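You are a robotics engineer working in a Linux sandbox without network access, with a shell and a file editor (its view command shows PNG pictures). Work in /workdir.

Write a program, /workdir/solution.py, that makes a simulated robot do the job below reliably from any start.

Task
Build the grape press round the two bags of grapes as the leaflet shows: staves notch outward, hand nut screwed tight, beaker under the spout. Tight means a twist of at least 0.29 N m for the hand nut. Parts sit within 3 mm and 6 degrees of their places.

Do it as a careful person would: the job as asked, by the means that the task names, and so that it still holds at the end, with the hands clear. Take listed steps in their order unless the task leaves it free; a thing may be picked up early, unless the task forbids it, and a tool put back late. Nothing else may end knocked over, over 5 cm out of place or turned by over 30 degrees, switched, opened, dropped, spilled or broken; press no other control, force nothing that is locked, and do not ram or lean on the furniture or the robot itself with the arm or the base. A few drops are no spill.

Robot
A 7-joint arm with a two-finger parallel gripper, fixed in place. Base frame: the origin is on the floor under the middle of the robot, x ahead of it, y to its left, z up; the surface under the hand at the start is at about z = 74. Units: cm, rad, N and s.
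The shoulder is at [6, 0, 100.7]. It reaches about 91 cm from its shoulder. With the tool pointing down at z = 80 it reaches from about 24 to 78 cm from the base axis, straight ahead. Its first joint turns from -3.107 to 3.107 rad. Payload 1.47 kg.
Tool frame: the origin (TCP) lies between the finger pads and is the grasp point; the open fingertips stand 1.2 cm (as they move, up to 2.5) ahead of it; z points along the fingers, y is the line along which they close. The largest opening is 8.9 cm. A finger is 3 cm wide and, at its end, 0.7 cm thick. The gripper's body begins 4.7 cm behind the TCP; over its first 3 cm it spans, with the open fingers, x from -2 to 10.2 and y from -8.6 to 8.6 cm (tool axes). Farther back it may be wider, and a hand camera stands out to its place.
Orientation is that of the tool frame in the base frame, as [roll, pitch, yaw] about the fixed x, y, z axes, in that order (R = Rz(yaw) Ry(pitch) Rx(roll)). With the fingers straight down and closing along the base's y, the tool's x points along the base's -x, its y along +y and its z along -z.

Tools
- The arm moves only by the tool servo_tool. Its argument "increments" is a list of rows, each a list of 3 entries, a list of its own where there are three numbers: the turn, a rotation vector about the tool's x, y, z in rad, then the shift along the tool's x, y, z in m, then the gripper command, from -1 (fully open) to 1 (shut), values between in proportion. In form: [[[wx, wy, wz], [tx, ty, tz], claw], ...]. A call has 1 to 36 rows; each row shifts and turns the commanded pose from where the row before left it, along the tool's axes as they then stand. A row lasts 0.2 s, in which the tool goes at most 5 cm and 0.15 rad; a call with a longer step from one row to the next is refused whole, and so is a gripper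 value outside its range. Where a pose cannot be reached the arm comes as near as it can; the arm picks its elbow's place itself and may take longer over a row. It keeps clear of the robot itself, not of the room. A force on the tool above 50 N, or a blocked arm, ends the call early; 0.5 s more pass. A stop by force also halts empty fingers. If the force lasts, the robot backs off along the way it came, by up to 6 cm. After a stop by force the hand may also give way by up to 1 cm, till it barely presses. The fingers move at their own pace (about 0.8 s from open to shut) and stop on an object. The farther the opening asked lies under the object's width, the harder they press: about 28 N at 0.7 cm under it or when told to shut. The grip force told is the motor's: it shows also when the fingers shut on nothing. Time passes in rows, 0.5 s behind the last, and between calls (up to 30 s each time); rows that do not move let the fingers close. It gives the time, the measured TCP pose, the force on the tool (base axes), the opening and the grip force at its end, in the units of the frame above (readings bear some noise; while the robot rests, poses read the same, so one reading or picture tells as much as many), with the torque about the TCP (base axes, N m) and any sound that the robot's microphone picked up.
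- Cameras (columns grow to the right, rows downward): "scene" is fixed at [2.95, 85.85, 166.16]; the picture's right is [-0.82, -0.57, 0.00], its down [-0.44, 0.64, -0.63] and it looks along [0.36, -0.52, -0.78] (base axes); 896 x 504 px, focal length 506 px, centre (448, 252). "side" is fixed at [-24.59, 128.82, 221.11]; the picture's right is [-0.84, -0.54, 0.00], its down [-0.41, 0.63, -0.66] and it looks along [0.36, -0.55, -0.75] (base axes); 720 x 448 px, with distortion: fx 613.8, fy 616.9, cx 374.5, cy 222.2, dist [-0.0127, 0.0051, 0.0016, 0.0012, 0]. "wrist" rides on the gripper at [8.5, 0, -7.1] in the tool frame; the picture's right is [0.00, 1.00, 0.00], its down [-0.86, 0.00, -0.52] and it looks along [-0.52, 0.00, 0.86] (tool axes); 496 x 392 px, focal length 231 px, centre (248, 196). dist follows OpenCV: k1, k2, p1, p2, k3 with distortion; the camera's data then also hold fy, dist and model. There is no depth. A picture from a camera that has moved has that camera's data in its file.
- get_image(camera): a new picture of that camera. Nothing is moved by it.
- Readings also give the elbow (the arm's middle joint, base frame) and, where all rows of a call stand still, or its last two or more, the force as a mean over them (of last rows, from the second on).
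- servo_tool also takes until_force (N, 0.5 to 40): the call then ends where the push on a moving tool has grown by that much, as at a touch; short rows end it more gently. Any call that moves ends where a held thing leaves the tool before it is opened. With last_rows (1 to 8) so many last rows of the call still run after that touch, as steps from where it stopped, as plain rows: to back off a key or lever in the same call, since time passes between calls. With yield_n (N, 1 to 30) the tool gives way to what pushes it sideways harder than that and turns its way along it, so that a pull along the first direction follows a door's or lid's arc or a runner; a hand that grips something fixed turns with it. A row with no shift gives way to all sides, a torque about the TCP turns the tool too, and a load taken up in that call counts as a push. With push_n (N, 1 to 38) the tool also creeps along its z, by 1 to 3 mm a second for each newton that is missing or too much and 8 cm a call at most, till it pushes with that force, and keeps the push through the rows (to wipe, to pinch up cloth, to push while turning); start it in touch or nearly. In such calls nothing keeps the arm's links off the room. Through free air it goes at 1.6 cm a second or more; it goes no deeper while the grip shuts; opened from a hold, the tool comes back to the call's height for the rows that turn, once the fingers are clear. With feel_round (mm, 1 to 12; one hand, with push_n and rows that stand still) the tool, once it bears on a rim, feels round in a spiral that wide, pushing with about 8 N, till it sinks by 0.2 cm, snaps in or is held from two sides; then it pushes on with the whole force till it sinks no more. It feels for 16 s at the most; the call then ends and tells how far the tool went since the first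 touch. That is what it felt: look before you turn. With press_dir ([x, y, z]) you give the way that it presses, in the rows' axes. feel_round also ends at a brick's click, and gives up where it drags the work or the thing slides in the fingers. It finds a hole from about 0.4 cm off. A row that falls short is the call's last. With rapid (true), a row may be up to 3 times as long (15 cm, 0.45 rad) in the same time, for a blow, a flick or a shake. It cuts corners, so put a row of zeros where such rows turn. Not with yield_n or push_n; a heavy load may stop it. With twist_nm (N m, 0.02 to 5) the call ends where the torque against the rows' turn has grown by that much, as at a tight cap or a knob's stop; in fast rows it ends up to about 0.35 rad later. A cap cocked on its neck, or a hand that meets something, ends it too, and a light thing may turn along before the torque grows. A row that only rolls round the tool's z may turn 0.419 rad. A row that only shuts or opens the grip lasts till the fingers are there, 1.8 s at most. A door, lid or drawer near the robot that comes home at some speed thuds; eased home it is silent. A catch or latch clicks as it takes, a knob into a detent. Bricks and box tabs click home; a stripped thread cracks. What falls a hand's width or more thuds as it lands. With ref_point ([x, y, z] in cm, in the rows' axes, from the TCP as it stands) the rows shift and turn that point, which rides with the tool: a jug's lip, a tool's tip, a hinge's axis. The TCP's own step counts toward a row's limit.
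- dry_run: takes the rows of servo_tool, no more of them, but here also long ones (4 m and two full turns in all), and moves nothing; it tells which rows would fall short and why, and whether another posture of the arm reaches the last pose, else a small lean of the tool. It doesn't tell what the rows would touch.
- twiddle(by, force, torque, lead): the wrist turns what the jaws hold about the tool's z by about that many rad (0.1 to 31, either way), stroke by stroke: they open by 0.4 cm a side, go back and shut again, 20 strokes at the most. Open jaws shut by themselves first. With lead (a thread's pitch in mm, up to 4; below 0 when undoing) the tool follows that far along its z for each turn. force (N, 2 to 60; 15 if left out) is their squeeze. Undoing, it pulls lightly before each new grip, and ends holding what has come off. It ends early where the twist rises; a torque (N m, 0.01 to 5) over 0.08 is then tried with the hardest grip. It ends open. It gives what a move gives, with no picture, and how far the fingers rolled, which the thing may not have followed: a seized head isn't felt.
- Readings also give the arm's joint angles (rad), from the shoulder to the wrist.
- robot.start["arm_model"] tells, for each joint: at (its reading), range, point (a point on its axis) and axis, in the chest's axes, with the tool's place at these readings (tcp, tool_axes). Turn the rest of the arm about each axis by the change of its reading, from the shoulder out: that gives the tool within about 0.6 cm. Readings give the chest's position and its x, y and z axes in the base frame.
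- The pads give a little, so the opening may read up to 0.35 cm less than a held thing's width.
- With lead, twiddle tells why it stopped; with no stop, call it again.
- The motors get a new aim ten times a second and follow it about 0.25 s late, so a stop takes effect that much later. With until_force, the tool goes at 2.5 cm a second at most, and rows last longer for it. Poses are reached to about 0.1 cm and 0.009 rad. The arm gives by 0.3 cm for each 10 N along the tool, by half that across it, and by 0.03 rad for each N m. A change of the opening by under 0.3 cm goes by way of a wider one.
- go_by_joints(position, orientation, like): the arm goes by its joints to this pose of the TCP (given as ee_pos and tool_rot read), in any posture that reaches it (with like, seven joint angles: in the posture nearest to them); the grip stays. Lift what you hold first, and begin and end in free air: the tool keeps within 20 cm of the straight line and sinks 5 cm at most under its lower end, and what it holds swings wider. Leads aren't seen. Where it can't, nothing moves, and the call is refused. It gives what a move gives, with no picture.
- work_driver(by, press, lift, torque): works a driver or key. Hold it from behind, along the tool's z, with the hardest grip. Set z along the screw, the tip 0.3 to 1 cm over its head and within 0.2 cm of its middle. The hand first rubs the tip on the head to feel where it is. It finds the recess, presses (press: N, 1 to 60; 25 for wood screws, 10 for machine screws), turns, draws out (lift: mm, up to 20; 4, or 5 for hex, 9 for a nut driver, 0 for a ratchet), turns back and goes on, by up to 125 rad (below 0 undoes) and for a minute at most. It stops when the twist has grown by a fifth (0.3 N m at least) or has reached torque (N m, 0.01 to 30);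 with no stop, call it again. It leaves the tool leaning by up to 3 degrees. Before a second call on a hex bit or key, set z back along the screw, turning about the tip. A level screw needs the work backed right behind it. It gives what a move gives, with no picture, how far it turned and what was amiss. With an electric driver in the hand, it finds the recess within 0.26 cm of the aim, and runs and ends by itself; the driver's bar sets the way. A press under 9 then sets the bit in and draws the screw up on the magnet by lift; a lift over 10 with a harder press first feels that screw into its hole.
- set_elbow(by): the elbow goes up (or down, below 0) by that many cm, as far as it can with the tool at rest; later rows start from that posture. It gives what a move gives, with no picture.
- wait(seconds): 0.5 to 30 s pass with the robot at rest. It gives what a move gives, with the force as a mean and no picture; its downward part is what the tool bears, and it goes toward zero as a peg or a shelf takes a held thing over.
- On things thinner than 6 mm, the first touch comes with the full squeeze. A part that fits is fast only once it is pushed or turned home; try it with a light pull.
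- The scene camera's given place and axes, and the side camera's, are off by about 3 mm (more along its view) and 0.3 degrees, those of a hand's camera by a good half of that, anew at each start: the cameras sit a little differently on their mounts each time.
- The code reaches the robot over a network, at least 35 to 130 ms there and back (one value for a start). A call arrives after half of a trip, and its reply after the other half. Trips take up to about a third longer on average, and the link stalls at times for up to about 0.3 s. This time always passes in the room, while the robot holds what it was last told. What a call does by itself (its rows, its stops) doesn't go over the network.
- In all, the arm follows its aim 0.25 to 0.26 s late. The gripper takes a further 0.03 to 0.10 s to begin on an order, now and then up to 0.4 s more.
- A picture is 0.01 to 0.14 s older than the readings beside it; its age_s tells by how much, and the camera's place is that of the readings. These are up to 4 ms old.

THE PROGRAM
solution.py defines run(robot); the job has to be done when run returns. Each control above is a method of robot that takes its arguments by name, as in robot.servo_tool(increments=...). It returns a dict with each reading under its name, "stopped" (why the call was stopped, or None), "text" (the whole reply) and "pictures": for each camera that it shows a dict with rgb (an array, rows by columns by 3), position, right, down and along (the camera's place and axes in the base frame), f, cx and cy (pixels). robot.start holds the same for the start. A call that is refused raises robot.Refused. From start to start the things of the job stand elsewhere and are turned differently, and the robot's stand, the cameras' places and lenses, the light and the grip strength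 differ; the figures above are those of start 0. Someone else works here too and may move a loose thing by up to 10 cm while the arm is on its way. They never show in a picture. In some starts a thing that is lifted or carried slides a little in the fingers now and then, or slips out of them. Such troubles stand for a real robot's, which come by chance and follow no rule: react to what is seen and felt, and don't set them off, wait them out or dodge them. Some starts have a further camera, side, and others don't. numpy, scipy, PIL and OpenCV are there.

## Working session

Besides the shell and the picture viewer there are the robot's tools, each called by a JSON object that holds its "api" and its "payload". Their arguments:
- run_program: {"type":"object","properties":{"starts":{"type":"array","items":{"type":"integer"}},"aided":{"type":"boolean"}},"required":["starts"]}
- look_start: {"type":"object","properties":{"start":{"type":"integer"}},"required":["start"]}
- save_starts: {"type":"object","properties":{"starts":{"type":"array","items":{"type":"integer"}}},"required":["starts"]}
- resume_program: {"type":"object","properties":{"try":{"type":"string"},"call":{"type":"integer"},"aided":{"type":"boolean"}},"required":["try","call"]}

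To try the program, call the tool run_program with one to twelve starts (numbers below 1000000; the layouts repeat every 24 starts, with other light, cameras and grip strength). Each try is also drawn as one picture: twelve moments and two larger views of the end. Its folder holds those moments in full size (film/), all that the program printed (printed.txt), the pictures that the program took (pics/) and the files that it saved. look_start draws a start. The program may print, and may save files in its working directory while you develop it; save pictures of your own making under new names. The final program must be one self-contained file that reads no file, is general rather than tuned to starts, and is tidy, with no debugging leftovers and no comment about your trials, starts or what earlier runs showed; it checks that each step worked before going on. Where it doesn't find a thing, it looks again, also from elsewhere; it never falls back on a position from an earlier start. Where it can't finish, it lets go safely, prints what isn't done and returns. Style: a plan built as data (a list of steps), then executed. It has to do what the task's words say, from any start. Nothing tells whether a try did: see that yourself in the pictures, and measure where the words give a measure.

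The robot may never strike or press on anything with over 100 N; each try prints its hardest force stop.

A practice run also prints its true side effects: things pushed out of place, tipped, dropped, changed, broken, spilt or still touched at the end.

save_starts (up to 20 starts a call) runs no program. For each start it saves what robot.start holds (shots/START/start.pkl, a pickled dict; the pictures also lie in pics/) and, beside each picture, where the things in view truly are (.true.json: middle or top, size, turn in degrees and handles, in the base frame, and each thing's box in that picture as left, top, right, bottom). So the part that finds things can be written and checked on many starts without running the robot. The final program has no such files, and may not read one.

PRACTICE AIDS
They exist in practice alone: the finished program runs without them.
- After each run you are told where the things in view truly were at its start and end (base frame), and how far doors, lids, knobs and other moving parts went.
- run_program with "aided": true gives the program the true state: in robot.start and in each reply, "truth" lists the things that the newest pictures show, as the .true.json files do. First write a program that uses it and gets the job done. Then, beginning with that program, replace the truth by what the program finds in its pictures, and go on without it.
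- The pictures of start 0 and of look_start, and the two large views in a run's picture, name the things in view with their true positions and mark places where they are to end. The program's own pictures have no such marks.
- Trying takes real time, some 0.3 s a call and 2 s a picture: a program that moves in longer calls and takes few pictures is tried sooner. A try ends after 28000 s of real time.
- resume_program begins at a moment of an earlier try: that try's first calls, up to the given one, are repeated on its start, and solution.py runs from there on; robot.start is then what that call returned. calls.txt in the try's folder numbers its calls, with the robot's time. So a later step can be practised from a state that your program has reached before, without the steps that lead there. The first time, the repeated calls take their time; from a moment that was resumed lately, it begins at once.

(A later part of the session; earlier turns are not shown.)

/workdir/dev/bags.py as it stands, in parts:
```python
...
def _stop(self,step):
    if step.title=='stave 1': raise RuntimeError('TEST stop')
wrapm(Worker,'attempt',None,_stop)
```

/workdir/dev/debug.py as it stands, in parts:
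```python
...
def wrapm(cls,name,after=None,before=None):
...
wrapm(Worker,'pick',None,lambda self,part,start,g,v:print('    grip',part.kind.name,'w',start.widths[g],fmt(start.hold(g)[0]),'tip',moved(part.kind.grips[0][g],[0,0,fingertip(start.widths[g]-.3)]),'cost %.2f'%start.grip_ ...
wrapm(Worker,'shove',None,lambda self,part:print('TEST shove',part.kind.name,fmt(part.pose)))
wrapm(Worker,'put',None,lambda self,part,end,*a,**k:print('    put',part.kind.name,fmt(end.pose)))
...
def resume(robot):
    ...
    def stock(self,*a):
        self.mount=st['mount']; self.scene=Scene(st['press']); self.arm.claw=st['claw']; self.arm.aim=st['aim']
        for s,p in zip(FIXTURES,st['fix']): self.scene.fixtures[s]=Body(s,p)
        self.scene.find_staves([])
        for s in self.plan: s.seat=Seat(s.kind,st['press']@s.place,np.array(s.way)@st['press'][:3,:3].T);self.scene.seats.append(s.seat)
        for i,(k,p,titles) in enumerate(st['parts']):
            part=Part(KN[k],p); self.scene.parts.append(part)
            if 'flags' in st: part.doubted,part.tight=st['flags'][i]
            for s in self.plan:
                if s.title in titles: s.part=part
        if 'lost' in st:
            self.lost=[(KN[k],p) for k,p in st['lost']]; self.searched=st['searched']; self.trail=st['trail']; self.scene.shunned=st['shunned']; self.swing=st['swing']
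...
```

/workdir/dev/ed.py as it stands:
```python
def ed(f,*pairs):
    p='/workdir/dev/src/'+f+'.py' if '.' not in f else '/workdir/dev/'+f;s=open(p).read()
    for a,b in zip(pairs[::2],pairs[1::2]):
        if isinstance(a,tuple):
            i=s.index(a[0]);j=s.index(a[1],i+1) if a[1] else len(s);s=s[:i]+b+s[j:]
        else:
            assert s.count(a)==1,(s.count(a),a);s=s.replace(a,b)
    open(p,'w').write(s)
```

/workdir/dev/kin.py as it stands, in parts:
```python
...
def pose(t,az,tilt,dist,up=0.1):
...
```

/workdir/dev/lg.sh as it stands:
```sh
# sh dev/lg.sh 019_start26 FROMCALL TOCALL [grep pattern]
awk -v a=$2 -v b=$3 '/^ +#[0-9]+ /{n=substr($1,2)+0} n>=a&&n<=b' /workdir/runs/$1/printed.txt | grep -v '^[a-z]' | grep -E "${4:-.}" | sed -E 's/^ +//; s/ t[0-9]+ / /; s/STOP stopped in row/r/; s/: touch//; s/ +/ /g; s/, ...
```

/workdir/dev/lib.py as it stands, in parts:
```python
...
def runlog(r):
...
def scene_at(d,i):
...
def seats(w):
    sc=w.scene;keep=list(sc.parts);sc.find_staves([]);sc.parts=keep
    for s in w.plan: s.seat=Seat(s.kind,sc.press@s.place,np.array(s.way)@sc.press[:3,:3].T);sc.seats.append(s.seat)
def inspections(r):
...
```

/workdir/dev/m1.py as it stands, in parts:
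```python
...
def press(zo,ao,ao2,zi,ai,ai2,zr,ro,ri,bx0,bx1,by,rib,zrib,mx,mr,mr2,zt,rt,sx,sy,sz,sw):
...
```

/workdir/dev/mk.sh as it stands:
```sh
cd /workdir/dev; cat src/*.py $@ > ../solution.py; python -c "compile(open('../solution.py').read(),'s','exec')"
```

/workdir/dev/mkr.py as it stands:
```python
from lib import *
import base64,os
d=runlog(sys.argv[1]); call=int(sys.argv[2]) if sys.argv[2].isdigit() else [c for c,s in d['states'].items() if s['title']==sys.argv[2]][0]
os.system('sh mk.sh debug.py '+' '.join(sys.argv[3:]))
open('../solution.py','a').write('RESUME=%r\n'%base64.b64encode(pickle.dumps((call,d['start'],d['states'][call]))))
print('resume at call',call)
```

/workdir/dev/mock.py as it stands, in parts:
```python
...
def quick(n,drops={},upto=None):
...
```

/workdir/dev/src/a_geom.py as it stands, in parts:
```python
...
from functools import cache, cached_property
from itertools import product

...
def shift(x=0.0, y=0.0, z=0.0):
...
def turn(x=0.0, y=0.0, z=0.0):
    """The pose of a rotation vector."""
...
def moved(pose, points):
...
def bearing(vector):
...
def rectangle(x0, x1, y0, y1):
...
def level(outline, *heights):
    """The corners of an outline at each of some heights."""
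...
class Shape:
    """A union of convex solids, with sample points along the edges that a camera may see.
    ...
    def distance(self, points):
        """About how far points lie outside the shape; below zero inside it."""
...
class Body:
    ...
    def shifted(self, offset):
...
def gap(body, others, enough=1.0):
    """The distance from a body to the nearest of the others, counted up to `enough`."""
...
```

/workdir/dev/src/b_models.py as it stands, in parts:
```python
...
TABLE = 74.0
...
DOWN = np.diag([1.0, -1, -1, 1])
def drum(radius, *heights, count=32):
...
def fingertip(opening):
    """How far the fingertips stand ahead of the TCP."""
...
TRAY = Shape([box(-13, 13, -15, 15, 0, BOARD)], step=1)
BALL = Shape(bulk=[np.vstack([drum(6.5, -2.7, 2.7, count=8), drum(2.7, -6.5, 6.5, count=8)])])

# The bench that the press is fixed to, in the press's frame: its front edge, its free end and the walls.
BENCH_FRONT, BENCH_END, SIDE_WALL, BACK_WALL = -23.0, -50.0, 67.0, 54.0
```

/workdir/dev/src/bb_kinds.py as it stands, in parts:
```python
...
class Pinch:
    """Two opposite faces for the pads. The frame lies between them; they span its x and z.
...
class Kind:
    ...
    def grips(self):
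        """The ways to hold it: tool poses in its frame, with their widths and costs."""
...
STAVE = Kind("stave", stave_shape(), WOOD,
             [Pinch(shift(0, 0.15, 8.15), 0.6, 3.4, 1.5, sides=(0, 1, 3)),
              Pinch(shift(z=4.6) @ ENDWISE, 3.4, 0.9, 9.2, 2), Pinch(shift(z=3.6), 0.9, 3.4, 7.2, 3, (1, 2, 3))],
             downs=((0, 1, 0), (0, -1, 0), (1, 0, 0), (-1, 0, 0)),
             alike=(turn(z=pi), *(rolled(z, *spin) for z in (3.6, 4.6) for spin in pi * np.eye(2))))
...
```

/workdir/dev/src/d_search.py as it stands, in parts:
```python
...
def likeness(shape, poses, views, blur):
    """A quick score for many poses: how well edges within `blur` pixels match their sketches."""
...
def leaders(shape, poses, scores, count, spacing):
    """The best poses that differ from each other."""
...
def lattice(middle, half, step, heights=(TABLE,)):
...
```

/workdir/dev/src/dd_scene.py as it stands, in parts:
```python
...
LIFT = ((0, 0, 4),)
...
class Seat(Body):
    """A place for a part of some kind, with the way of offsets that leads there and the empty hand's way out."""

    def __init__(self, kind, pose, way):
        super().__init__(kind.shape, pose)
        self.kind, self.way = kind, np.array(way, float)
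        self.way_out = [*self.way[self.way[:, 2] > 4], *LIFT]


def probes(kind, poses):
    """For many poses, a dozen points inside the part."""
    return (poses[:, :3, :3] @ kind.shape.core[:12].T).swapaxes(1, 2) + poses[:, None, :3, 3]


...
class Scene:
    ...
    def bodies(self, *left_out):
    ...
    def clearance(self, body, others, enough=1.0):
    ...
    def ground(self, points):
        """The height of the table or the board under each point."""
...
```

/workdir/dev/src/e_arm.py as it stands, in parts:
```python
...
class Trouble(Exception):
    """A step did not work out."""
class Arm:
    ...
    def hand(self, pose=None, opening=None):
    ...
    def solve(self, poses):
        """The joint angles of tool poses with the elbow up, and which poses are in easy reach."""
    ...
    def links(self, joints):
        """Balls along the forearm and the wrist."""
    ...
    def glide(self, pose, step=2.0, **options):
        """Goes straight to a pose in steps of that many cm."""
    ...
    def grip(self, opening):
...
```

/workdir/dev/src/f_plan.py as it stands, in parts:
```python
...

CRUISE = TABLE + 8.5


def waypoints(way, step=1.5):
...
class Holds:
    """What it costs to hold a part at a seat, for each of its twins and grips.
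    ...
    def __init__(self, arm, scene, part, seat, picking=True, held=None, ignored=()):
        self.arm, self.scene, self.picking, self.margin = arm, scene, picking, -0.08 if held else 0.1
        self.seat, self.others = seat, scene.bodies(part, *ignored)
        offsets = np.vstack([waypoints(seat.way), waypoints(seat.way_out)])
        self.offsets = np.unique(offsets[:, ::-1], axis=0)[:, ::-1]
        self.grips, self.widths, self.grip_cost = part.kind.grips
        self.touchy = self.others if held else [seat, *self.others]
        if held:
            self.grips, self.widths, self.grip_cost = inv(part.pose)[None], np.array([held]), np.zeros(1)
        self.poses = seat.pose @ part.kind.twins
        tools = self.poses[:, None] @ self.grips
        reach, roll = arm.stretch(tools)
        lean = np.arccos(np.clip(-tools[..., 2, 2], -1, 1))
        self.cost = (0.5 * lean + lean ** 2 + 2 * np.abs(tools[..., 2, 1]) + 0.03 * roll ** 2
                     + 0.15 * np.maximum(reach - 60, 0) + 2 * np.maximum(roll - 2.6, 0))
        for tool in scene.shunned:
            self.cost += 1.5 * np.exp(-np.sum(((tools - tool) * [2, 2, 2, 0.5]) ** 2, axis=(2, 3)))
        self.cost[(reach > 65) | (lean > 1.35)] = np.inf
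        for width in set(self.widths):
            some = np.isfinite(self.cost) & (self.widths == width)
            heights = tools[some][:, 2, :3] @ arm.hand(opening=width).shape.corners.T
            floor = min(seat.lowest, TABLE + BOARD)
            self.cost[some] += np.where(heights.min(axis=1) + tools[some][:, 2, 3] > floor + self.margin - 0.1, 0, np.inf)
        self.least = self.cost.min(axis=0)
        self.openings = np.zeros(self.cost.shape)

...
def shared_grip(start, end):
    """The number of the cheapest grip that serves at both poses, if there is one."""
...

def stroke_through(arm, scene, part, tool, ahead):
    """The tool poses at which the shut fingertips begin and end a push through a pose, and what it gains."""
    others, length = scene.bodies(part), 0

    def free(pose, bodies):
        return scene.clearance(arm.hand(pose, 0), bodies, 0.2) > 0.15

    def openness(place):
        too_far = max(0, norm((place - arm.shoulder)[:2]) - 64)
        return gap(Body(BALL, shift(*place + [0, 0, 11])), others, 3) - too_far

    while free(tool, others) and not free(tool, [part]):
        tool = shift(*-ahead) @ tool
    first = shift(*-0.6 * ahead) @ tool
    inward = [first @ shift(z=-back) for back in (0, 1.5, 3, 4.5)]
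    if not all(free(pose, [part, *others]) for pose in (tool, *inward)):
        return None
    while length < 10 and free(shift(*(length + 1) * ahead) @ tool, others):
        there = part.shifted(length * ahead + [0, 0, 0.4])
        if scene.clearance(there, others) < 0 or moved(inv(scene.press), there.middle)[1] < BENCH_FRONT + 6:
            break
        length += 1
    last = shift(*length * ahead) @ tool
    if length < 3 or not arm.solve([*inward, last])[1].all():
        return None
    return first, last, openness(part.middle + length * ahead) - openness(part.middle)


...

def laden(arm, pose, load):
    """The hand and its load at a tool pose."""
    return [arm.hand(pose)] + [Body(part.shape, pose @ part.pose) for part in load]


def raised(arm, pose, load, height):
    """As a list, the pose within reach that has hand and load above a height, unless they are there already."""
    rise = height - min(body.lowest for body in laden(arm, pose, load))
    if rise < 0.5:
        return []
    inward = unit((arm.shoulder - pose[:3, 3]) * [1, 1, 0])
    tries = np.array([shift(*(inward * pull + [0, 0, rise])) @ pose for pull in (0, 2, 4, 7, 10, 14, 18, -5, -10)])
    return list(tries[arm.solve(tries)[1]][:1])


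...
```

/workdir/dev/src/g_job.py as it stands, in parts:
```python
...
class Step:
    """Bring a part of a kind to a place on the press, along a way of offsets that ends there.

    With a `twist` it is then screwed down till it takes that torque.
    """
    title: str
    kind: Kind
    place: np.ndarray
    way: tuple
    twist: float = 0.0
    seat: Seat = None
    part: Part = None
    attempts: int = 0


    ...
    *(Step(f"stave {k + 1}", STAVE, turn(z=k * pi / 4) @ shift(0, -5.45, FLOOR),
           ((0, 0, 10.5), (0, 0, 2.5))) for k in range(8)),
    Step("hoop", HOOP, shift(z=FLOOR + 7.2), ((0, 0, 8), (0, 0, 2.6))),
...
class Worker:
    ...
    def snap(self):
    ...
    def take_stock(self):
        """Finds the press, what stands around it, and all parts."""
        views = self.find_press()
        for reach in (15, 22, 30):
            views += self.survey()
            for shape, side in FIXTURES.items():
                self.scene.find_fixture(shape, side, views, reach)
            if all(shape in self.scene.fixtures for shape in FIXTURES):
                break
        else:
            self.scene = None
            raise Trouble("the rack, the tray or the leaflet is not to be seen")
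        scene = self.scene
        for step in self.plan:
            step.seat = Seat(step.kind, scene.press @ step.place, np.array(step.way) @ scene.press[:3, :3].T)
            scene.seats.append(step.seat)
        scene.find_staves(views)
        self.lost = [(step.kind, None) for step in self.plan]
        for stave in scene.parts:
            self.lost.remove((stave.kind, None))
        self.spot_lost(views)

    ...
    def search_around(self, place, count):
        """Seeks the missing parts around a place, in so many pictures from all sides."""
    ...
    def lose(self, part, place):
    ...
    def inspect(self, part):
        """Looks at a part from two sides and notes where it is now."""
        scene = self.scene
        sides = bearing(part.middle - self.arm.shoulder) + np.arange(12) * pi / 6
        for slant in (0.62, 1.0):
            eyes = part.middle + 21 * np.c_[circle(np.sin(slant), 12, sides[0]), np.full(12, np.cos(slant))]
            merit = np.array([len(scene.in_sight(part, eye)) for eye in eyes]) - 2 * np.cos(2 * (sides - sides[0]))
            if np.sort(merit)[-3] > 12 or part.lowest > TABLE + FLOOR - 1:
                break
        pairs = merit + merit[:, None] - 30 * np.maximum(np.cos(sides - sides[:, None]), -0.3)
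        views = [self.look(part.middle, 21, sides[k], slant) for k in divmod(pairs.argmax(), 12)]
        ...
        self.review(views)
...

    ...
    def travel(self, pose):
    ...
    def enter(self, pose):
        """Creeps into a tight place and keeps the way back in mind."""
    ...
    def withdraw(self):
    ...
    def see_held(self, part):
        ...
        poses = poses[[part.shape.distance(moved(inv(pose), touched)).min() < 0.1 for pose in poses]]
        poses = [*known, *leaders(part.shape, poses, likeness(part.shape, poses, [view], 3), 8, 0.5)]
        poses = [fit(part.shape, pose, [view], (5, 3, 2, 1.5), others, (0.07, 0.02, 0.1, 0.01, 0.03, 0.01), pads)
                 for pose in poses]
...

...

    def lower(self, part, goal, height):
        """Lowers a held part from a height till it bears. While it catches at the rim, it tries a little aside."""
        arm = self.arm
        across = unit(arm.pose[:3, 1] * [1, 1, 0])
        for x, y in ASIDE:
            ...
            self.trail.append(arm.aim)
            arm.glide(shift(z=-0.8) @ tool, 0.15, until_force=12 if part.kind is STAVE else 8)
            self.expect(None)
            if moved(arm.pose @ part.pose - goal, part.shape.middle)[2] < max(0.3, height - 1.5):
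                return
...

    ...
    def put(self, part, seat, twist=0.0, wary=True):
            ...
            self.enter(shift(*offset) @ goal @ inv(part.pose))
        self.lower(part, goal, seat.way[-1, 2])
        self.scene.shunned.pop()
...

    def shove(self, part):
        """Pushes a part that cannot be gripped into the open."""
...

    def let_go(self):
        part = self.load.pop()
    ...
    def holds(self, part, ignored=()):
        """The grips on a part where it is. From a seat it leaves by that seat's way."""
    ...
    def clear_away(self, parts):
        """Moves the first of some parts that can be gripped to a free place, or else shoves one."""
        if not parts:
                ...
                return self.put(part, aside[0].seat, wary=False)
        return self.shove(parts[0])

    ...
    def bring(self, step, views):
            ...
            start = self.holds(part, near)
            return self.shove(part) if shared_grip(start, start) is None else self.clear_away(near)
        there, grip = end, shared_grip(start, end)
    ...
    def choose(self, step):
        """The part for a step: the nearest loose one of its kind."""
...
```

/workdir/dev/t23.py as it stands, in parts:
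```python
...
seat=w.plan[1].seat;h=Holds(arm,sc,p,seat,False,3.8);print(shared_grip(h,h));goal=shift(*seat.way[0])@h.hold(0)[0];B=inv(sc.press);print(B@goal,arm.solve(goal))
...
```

```bash
cd /workdir/dev; export OMP_NUM_THREADS=1 OPENBLAS_NUM_THREADS=1; grep -ho "'heard': '[a-z ,]*'" ../runs/022*/printed.txt | sort | uniq -c; cat > x_drag.py <<'E'

def _exp(self,step):
    arm,sc=self.arm,self.scene;part=step.part
    def drag(d,lean,push,local=(0,0,4)):
        self.inspect(part)
        c=moved(part.pose,local);c[2]=moved(part.pose,part.shape.corners)[:,2].max()
        st=sc.press.copy();st[:3,3]=0
        st=st@turn(y=-lean)@turn(z=pi)@DOWN
        arm.grip(0)
        tool=shift(*c)@st@shift(x=-1.5*(lean>.01),z=-fingertip(0))
        print('TEST clearance',sc.clearance(arm.hand(tool,0),sc.bodies(part)))
        self.travel(shift(z=3)@tool)
        arm.glide(shift(z=-.6)@tool,.15,until_force=3)
        d=sc.press[:3,:3]@d
        arm.glide(shift(*d)@arm.aim,.4,push_n=push,until_force=12,press_dir=(-arm.aim[2,:3]).tolist())
        print('TEST',arm.reply['text'][:300].replace('\n',' '))
        self.snap()
        arm.glide(shift(z=4)@arm.aim,.5)
        old=part.middle;self.lose(part,part.middle);self.search_around(old+d/2,4)
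        new=self.scene.parts[-1];print('TEST wanted',inv(sc.press)[:3,:3]@d,'got',inv(sc.press)[:3,:3]@(new.middle-old))
        return new
    part=drag([0,-7,0],.1,5)
    part=drag([0,6,0],.6,3)
    part=drag([0,-3,0],0,8)
    raise RuntimeError('TEST stop')
wrapm(Worker,'attempt',None,_exp)
E
python mkr.py 022_start51 298 x_drag.py
```

```text
      5 'heard': 'thud'
resume at call 298
```

{"api": "resume_program", "payload": {"try": "022_start51", "call": 298, "aided": true}}

```text
start 51: the program ran to its end; ended at 648 s after 62 calls; force stops 0; side effects: none; picture: runs/023_start51/film.png
truly, at the start (base frame, cm): juice beaker middle [41.1, -21.5, 77.4], turned 170.0 degrees; bag of grapes middle [64.0, -0.5, 78.0], turned 31.0 degrees; half round plate middle [57.0, -25.5, 75.3], turned -168.0 degrees; press block middle [37.4, 9.0, 75.1], turned 162.0 degrees; bag of grapes middle [68.5, -13.6, 78.0], turned -70.0 degrees; half round plate middle [58.9, -15.4, 76.4], turned -90.0 degrees; press block middle [72.2, 10.7, 75.1], turned -98.0 degrees; basket stave middle [40.4, 59.6, 79.7], turned -91.0 degrees; basket stave middle [40.2, 53.4, 79.7], turned -91.0 degrees; basket stave middle [40.1, 47.2, 79.7], turned -91.0 degrees; basket stave middle [40.0, 41.0, 79.7], turned -91.0 degrees; basket stave middle [46.6, 59.5, 79.7], turned -91.0 degrees; basket stave middle [46.4, 53.3, 79.7], turned -91.0 degrees; basket stave middle [46.3, 47.1, 79.7], turned -91.0 degrees; basket stave middle [46.1, 40.9, 79.7], turned -91.0 degrees; basket hoop middle [62.5, 59.9, 75.8], turned 118.0 degrees
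truly, at the end (base frame, cm): juice beaker middle [56.5, 11.5, 77.5], turned 133.0 degrees; bag of grapes middle [59.2, 22.8, 84.1], turned -89.0 degrees; half round plate middle [57.0, -25.5, 75.3], turned -168.0 degrees; press block middle [37.4, 9.0, 75.1], turned 162.0 degrees; bag of grapes middle [53.8, 22.7, 84.1], turned 89.0 degrees; half round plate middle [58.9, -15.4, 76.4], turned -90.0 degrees; press block middle [72.2, 10.7, 75.1], turned -98.0 degrees; basket stave middle [40.4, 59.6, 79.7], turned -91.0 degrees; basket stave middle [48.3, 34.5, 74.4], turned 77.0 degrees; basket stave middle [60.4, 19.0, 85.8], turned 45.0 degrees; basket stave middle [52.7, 19.0, 85.8], turned -45.0 degrees; basket stave middle [46.6, 59.5, 79.7], turned -91.0 degrees; basket stave middle [61.9, 22.9, 85.8], turned 90.0 degrees; basket stave middle [56.5, 17.4, 85.8], turned 0.0 degrees; basket stave middle [51.0, 22.8, 85.8], turned -90.0 degrees; basket hoop middle [62.5, 59.9, 75.8], turned 118.0 degrees
```

```bash
cd /workdir; d=$(ls runs | tail -1); echo $d; sh dev/lg.sh $d 0 999 | grep -v go_by; tail -5 runs/$d/printed.txt | cut -c1-200
```

```text
023_start51
found staves 0
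p1 examine stave: [-10.63 -2.62 0.44] u-232,-973v y166.6 trust 0.74 lead 10 moved [0.04 0. ] each [0.75 0.72]
#303 servo3 T[-12.79 -5.56 14.72] u-72,-373v y60.0 F[ 0. -1. 0.3] o0.0 
TEST clearance 0.070932865
#306 servo24 u3 T[-10.19 -6.63 3.50] u101,-2v y180.0 F[1. 0.4 0.9] o0.0 r 21 
#307 servo18 p5 u12 p[0.09980116192792635, 5.4714621356560915e-05, 0.995007399512258] T[-10.20 -13.48 3.14] u99,1v y179.9 F[ 2.8 -0.2 2.9] o0.0 
TEST time_s: 546.5 ee_pos: [43.03, 33.07, 77.15] tool_rot: [3.14, 0.099, 1.566] ft_force: [2.8, -0.2, 2.9] wrist_torque: [0.01, -0.06, -0.06] opening: 0.0 finger_force: 2
p2 #309 servo8 T[-10.16 -13.60 7.01] u99,1v y179.9 F[0.3 1. 0.2] o0.0 
p6 found stave [-10.70 -4.74 0.44] u-232,-973v y166.6 0.65
TEST wanted [ 0. -7. -0.] got [-0.07 -2.11 0. ]
p8 examine stave: [-10.67 -4.78 0.44] u-231,-973v y166.6 trust 0.75 lead 10 moved [0.05 0. ] each [0.78 0.7 ]
#323 servo3 T[-12.91 -7.74 14.67] u-67,-374v y61.5 F[-0.3 0.1 0.8] o0.0 
TEST clearance -0.3964939
#326 servo24 u3 T[-11.74 -8.64 3.72] u563,1v y179.9 F[1.5 0.3 1. ] o0.0 r 23 
#327 servo15 p3 u12 p[0.5646157177906772, 5.4714621356503994e-05, 0.8253539169532236] T[-11.75 -2.66 3.72] u563,1v y179.9 F[ 0. -0.6 3.3] o0.0 
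TEST time_s: 587.6 ee_pos: [53.86, 34.58, 77.73] tool_rot: [3.14, 0.598, 1.566] ft_force: [0.0, -0.6, 3.3] wrist_torque: [0.0, 0.04, 0.0] opening: 0.0 finger_force: 21.9 
p9 #329 servo9 T[-11.79 -2.66 7.73] u563,1v y179.9 F[ 0.4 -0.4 -0.8] o0.0 
p13 found stave [-10.55 -1.32 0.45] u-235,-972v y166.4 0.71
TEST wanted [ 0. 6. -0.] got [0.11 3.47 0. ]
p15 examine stave: [-10.58 -1.30 0.44] u-232,-973v y166.6 trust 0.74 lead 10 moved [0.03 0. ] each [0.75 0.7 ]
#345 servo3 T[-11.06 -4.76 14.77] u-81,-370v y83.5 F[0.7 0. 0.5] o0.0 
TEST clearance 0.8942330345114442
#348 servo25 u3 T[-11.54 -5.15 3.32] u-2,-0v y180.0 F[-0.4 0.3 0.1] o0.0 r 25 
#349 servo8 p8 u12 p[-3.241646431080012e-05, 5.4714621356573146e-05, 0.9999999979777415] T[-11.59 -7.67 3.31] u-5,13v y179.9 F[ 4. -0.2 8.7] o0.0 
TEST time_s: 631.7 ee_pos: [48.84, 34.44, 77.32] tool_rot: [3.129, -0.005, 1.566] ft_force: [4.0, -0.2, 8.7] wrist_torque: [-0.13, -0.06, 0.03] opening: 0.0 finger_force:
p16 #351 servo9 T[-11.54 -8.13 6.62] u-2,6v y179.9 F[-0.1 0. -0.7] o0.0 
p20 found stave [-10.58 -3.77 0.44] u-233,-972v y166.5 0.72
TEST wanted [-0. -3. 0.] got [-0.01 -2.47 0. ]
Traceback (most recent call last):
File "solution.py", line 2070, in run
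try: _run(robot)
~~~~^^^^^^^
File "solution.py", line 1985, in run
worker.build()
~~~~~~~~~~~~^^
File "solution.py", line 1965, in build
self.attempt(step)
~~~~~~~~~~~~^^^^^^
File "solution.py", line 2003, in g
b=before(self,*a,**k) if before else None
~~~~~~^^^^^^^^^^^^^
File "solution.py", line 2099, in _exp
raise RuntimeError('TEST stop')
RuntimeError: TEST stop
  File "solution.py", line 2099, in _exp
    raise RuntimeError('TEST stop')
RuntimeError: TEST stop

cpu 33                                                                                                                                                                                                  
```

```bash
cd /workdir/dev; export OMP_NUM_THREADS=1 OPENBLAS_NUM_THREADS=1; rm -rf src_old3; cp -r src src_old3; python - <<'E'
from ed import ed
ed('bb_kinds',
"""             [Pinch(shift(0, 0.15, 8.15), 0.6, 3.4, 1.5, sides=(0, 1, 3)),
""","""             [Pinch(shift(z=3.6), 0.9, 3.4, 7.2, sides=(0,)), Pinch(shift(0, 0.15, 8.15), 0.6, 3.4, 1.5, 2, (0, 1, 3)),
""")
ed('b_models',
"BALL = Shape(bulk=[np.vstack([drum(6.5, -2.7, 2.7, count=8), drum(2.7, -6.5, 6.5, count=8)])])\n",
"""BALL = Shape(bulk=[np.vstack([drum(6.5, -2.7, 2.7, count=8), drum(2.7, -6.5, 6.5, count=8)])])
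FUNNEL = Shape(bulk=[np.vstack([drum(3.6, 0.4, count=12), drum(8.5, 6, 20, count=12)])])
""")
ed('dd_scene',
('    """A place for a part of some kind','def probes'),'''    """A place for a part of some kind, with the way of offsets that leads there and the empty hand's way out.

    The way ends `slack` above the place; from there the part slides home by itself.
    """

    def __init__(self, kind, pose, way, slack=0.0):
        super().__init__(kind.shape, pose)
        self.kind, self.way, self.slack = kind, np.array(way, float), slack
        self.way_out = [*self.way[self.way[:, 2] > 4], *LIFT]


''')
ed('f_plan',
"""        self.touchy = self.others if held else [seat, *self.others]
""","""        last = seat.shifted((0, 0, seat.slack))
        self.touchy = self.others if held else [last, *self.others]
""",
"self.poses = seat.pose @ part.kind.twins","self.poses = last.pose @ part.kind.twins",
('def stroke_through','def laden'),'''def way_into_open(arm, scene, part):
    """Level offsets along which a part can slide to a place where the hand has room."""
    others, offsets = scene.bodies(part), lattice((0, 0), 17, 1, (0,)) @ scene.press[:3, :3].T
    places = part.middle + offsets
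    places[:, 2] = scene.ground(places)
    play = np.array([scene.clearance(part.shifted(offset + [0, 0, 0.4]), others, 0.4) for offset in offsets])
    room = np.array([scene.clearance(Body(FUNNEL, shift(*place)), others, 0) for place in places])
    here = len(offsets) // 2
    front = moved(inv(scene.press), places)[:, 1]
    free = (play > min(play[here], 0) - 0.3) & (front > min(BENCH_FRONT + 5, front[here] - 0.5))
    steps = norm(offsets - offsets[:, None], axis=2)
    lengths, back = dijkstra(steps * (steps < 1.5) * free * (2.2 - 3 * play - 0.2 * room), indices=here,
                             return_predecessors=True)
    too_far = np.maximum(norm((places - arm.shoulder)[:, :2], axis=1) - 62, 0)
    merit = 4 * room - 0.1 * lengths - 0.4 * too_far + np.random.normal(0, 0.2, len(room)) - 9 * (steps[here] < 2)
    way = [merit.argmax()]
    while way[-1] != here:
        way.append(back[way[-1]])
    return offsets[way[::-1]]


def dragging(arm, scene, part):
    """A tool pose with the shut fingertips on top of a part, and the offsets by which they can drag it."""
    random, others, way, drags = np.random.default_rng(), scene.bodies(part), way_into_open(arm, scene, part), {}
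    tips = level(rectangle(-1.5, 1.5, -0.7, 0.7), fingertip(0))

    def free(tool):
        stations = [tool, *(shift(z=0.6) @ tool @ shift(z=-back) for back in (0, 2, 4.5))]
        return all(scene.clearance(arm.hand(station, 0), others, 0.4) > 0.35 for station in stations)

    for _ in range(5000):
        column = moved(part.pose, random.choice(part.shape.core)) + np.outer(np.arange(0, 9, 0.05), [0, 0, 1])
        touch = column[part.shape.distance(moved(inv(part.pose), column)) < 0][-1]
        stance = turn(*random.normal(0, 0.55, 2)) @ turn(z=random.uniform(0, 2 * pi)) @ DOWN
        tool = shift(*touch) @ stance @ shift(*-tips[np.argmin(tips @ stance[2, :3])])
        tools = list(takewhile(free, (shift(*offset) @ tool for offset in way)))
        if len(tools) > 2 and gap(arm.hand(tool, 0), [part]) > -0.1:
            count = np.cumprod(arm.solve(tools)[1] & arm.solve(tools @ shift(z=-5))[1]).sum()
            if count > 2 and all(scene.clearance(ball, others) > 0.9 for ball in arm.links(arm.solve(tool)[0][0])):
                drags[count - norm(touch - part.middle) - 3 * stance[2, 2]] = tool, way[:count]
        if len(drags) > 25:
            break
    if not drags:
        raise Trouble(f"the hand cannot get at the {part.kind.name}")
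    return drags[max(drags)]


''',
"""    tries = np.array([shift(*(inward * pull + [0, 0, rise])) @ pose for pull in (0, 2, 4, 7, 10, 14, 18, -5, -10)])
""","""    tries = np.array([shift(*pose[:3, 3] + inward * pull + [0, 0, rise]) @ turn(*np.cross([0, 0, lean], inward))
                      @ shift(*-pose[:3, 3]) @ pose for pull, lean in EASINGS])
""",
"CRUISE = TABLE + 8.5\n","""CRUISE = TABLE + 8.5
EASINGS = ((0, 0), (0, 0.1), (0, 0.2), (2, 0), (2, 0.3), (5, 0), (5, 0.4), (10, 0), (10, 0.4), (16, 0), (-5, 0), (-10, 0))
""")
ed('a_geom',"from itertools import product","from itertools import product, takewhile")
ed('g_job',
"""    With a `twist` it is then screwed down till it takes that torque.
""","""    With a `twist` it is then screwed down till it takes that torque. With `slack` it is let go that much early.
""",
"    twist: float = 0.0\n","    twist: float = 0.0\n    slack: float = 0.0\n",
"((0, 0, 10.5), (0, 0, 2.5))) for k in range(8))","((0, 0, 9.5), (0, 0, 1.5)), slack=1.0) for k in range(8))",
"""            step.seat = Seat(step.kind, scene.press @ step.place, np.array(step.way) @ scene.press[:3, :3].T)
""","""            step.seat = Seat(step.kind, scene.press @ step.place, step.way @ scene.press[:3, :3].T, step.slack)
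""",
"def lower(self, part, goal, height):","def lower(self, part, goal, seat):",
'''"""Lowers a held part from a height till it bears. While it catches at the rim, it tries a little aside."""
        arm = self.arm
''','''"""Lowers a held part the last bit into a seat. While it catches at the rim, it tries a little aside."""
        arm, height = self.arm, seat.way[-1, 2]
''',
"arm.glide(shift(z=-0.8) @ tool, 0.15, until_force=12 if part.kind is STAVE else 8)","arm.glide(shift(z=-0.15 if seat.slack else -0.8) @ tool, 0.15, until_force=12 if seat.slack else 8)",
"[2] < max(0.3, height - 1.5):","[2] < max(0.3, height - 1.5, seat.slack / 2):",
"self.lower(part, goal, seat.way[-1, 2])","self.lower(part, goal, seat)",
('    def shove(','    def let_go'),'''    def drag(self, part):
        """Sets the shut fingertips on a part that cannot be gripped, and slides it into the open."""
        arm = self.arm
        tool, way = dragging(arm, self.scene, part)
        arm.grip(0)
        self.travel(shift(z=0.6) @ tool @ shift(z=-4.5))
        self.enter(shift(z=0.6) @ tool)
        self.lose(part, part.middle + way[-1] / 2)
        arm.glide(shift(z=-0.5) @ tool, 0.15, until_force=4)
        for step in np.diff(way, axis=0):
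            if arm.glide(shift(*step) @ arm.aim, 0.3, push_n=7, press_dir=list(-tool[2, :3]), until_force=15):
                break
        self.trail = [shift(z=0.8) @ arm.pose @ shift(z=-back) for back in (4.5, 0)]
        self.withdraw()

''',
"or else shoves one.","or else drags one.","return self.shove(parts[0])","return self.drag(parts[0])","return self.shove(part) if","return self.drag(part) if",
"""        for slant in (0.62, 1.0):
""","""        level_axis = part.pose[:3, np.abs(part.pose[2, :3]).argmin()]
        awkward = 2 * np.cos(2 * (sides - sides[0])) + 4 * (part.kind is STAVE) * np.cos(4 * (sides - bearing(level_axis)))
        for slant in (0.62, 1.0):
""",
" - 2 * np.cos(2 * (sides - sides[0]))\n"," - awkward\n",
"""        poses = [*known, *leaders(part.shape, poses, likeness(part.shape, poses, [view], 3), 8, 0.5)]
""","""        scores, shifts = likeness(part.shape, poses, [view], 3), norm((poses - known[0]) * [5, 5, 5, 1], axis=(1, 2))
        poses = [*known, *leaders(part.shape, poses, scores, 7, 0.5), *leaders(part.shape, poses, scores * (shifts < 1.5), 3, 0.3)]
""")
ed('debug.py',"wrapm(Worker,'shove',None,lambda self,part:print('TEST shove'","wrapm(Worker,'drag',None,lambda self,part:print('TEST drag'","@st['press'][:3,:3].T);","@st['press'][:3,:3].T,s.slack);")
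ed('lib.py',"@sc.press[:3,:3].T);","@sc.press[:3,:3].T,s.slack);")
E
sed -i 's/list(-tool\[2, :3\])/(-tool[2, :3]).tolist()/' src/g_job.py
cat > t18.py <<'E'
from mock import *
np.set_printoptions(precision=2,suppress=True,linewidth=200)
for r,s in (('019_start31',31),('022_start51',27)):
    d=runlog(r);n=len(d['log']);sc=scene_at(d,n-1);m,w=quick(s);w.scene=sc;seats(w)
    k,P=d['log'][n-1]['fits'][-1];p=min(sc.parts,key=lambda q:norm(q.pose-P));B=inv(sc.press)
    for _ in range(3):
        t=time.time();a,way=dragging(w.arm,sc,p);print(moved(B,p.middle),(B@a@shift(z=2.4))[:3,3],(way@B[:3,:3].T)[::3,:2].round().astype(int).tolist(),'z',(B@a)[:3,2],round(time.time()-t,1))
        p.pose=shift(*way[-1])@p.pose;h=w.holds(p)
        if shared_grip(h,h) is not None: print('grippable');break
E
cat > t24.py <<'E'
from mock import *
np.set_printoptions(precision=2,suppress=True,linewidth=200)
for s in map(int,sys.argv[1:]):
  out=''
  for k in range(8):
    title=f'stave {k+1}';m,w=quick(s,upto=title);sc=w.scene;st=[x for x in w.plan if x.title==title][0];p=w.choose(st)
    a=w.holds(p);b=Holds(w.arm,sc,p,st.seat,False);g=shared_grip(a,b)
    if g is None: out+=' NONE';continue
    G=p.kind.grips[0][g];t=moved(G,[0,0,fingertip(a.widths[g]-.3)]);out+=f' w{a.widths[g]}({t[0]:.1f},{t[2]:.1f},{np.degrees(np.arcsin(G[0,2])):.0f})'
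  print(s,out,flush=True)
E
(python t18.py; echo 'print(route(arm,sc,goal,w.load) is not None)' >> t23.py; python t23.py | tail -1) > /tmp/o1 2>&1 & python t24.py 24 25 26 28 45 35; wait; cat /tmp/o1
```

```text
24  w0.9(-0.1,5.8,15) w0.9(0.1,5.8,-15) w0.9(0.1,5.8,-15) w0.9(0.1,5.8,-15) w0.9(0.1,5.8,-15) w0.9(0.1,5.8,-15) w0.9(0.1,5.8,-15) w0.9(-0.1,6.4,-15)
25  w0.9(-0.1,5.8,15) w0.9(0.1,5.8,-15) w0.9(0.1,5.8,-15) w0.9(0.1,5.8,-15) w0.9(0.1,5.8,-15) w0.9(0.1,5.8,-15) w0.9(0.1,5.8,-15) w0.9(-0.1,6.4,-15)
26  w0.9(-0.1,5.8,15) w0.9(0.1,5.8,-15) w0.9(0.1,5.8,-15) w0.9(0.1,5.8,-15) w0.9(0.1,5.8,-15) w0.9(0.1,5.8,-15) w0.9(0.1,5.8,-15) w0.9(-0.1,6.4,-15)
28  w0.9(-0.1,5.8,15) w0.9(0.1,5.8,-15) w0.9(0.1,5.8,-15) w0.9(1.6,6.0,0) w0.9(1.6,6.0,0) w0.9(0.1,5.8,-15) w0.9(0.1,5.8,-15) w0.9(-0.1,6.4,-15)
45  w0.9(0.1,5.8,-15) w0.9(0.1,5.8,-15) w0.9(1.6,6.0,0) w0.9(1.6,6.0,0) NONE w0.9(0.1,5.8,-15) w0.9(0.1,5.8,-15) w0.9(-0.1,6.4,-15)
35  w0.9(-0.1,5.8,15) w0.9(0.1,5.8,-15) w0.9(0.1,5.8,-15) w0.9(0.1,5.8,-15) w0.9(0.1,5.8,-15) w0.9(0.1,5.8,-15) w0.9(0.1,5.8,-15) w0.9(-0.1,6.4,-15)
[-9.75 -2.99  1.31] [-11.34  -2.64   2.05] [[0, 0], [0, -3], [0, -6], [0, -9], [2, -12]] z [-0.06  0.32 -0.95] 6.6
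[ -7.75 -16.99   1.31] [ -9.83 -16.18   1.95] [[0, 0]] z [-0.2   0.16 -0.97] 3.1
[ -5.75 -15.99   1.31] [ -7.92 -16.46   1.89] [[0, 0]] z [-0.29  0.01 -0.96] 2.7
[-11.7   -7.13   0.44] [-10.31  -7.73   1.68] [[0, 0], [0, -3], [1, -6]] z [ 0.45 -0.1  -0.89] 3.8
grippable
True
```

```bash
cd /workdir; ls dev dev/src; wc -l dev/src/*
```

```text
dev:
D0.npy
bags.py
collect.py
debug.py
drop.py
ed.py
ev.py
ex1.py
ex_base.py
fix.pkl
kin.py
lg.sh
lib.py
m1.py
m2.py
m3.py
meas.py
mk.sh
mkr.py
mock.py
par.sh
sm.sh
src
src_old1
src_old2
src_old3
t1.py
t10.py
t11.py
t12.py
t13.py
t14.py
t15.py
t16.py
t17.py
t18.py
t19.py
t2.py
t20.py
t21.py
t22.py
t23.py
t24.py
t3.py
t4.py
t5.py
t6.py
t7.py
t8.py
t9.py
torque.py
u.py
x_drag.py
x_hand.py

dev/src:
a_geom.py
b_models.py
bb_kinds.py
c_vision.py
d_search.py
dd_scene.py
e_arm.py
f_plan.py
g_job.py
  227 dev/src/a_geom.py
  116 dev/src/b_models.py
  151 dev/src/bb_kinds.py
  214 dev/src/c_vision.py
  113 dev/src/d_search.py
  225 dev/src/dd_scene.py
  132 dev/src/e_arm.py
  300 dev/src/f_plan.py
  527 dev/src/g_job.py
 2005 total
```

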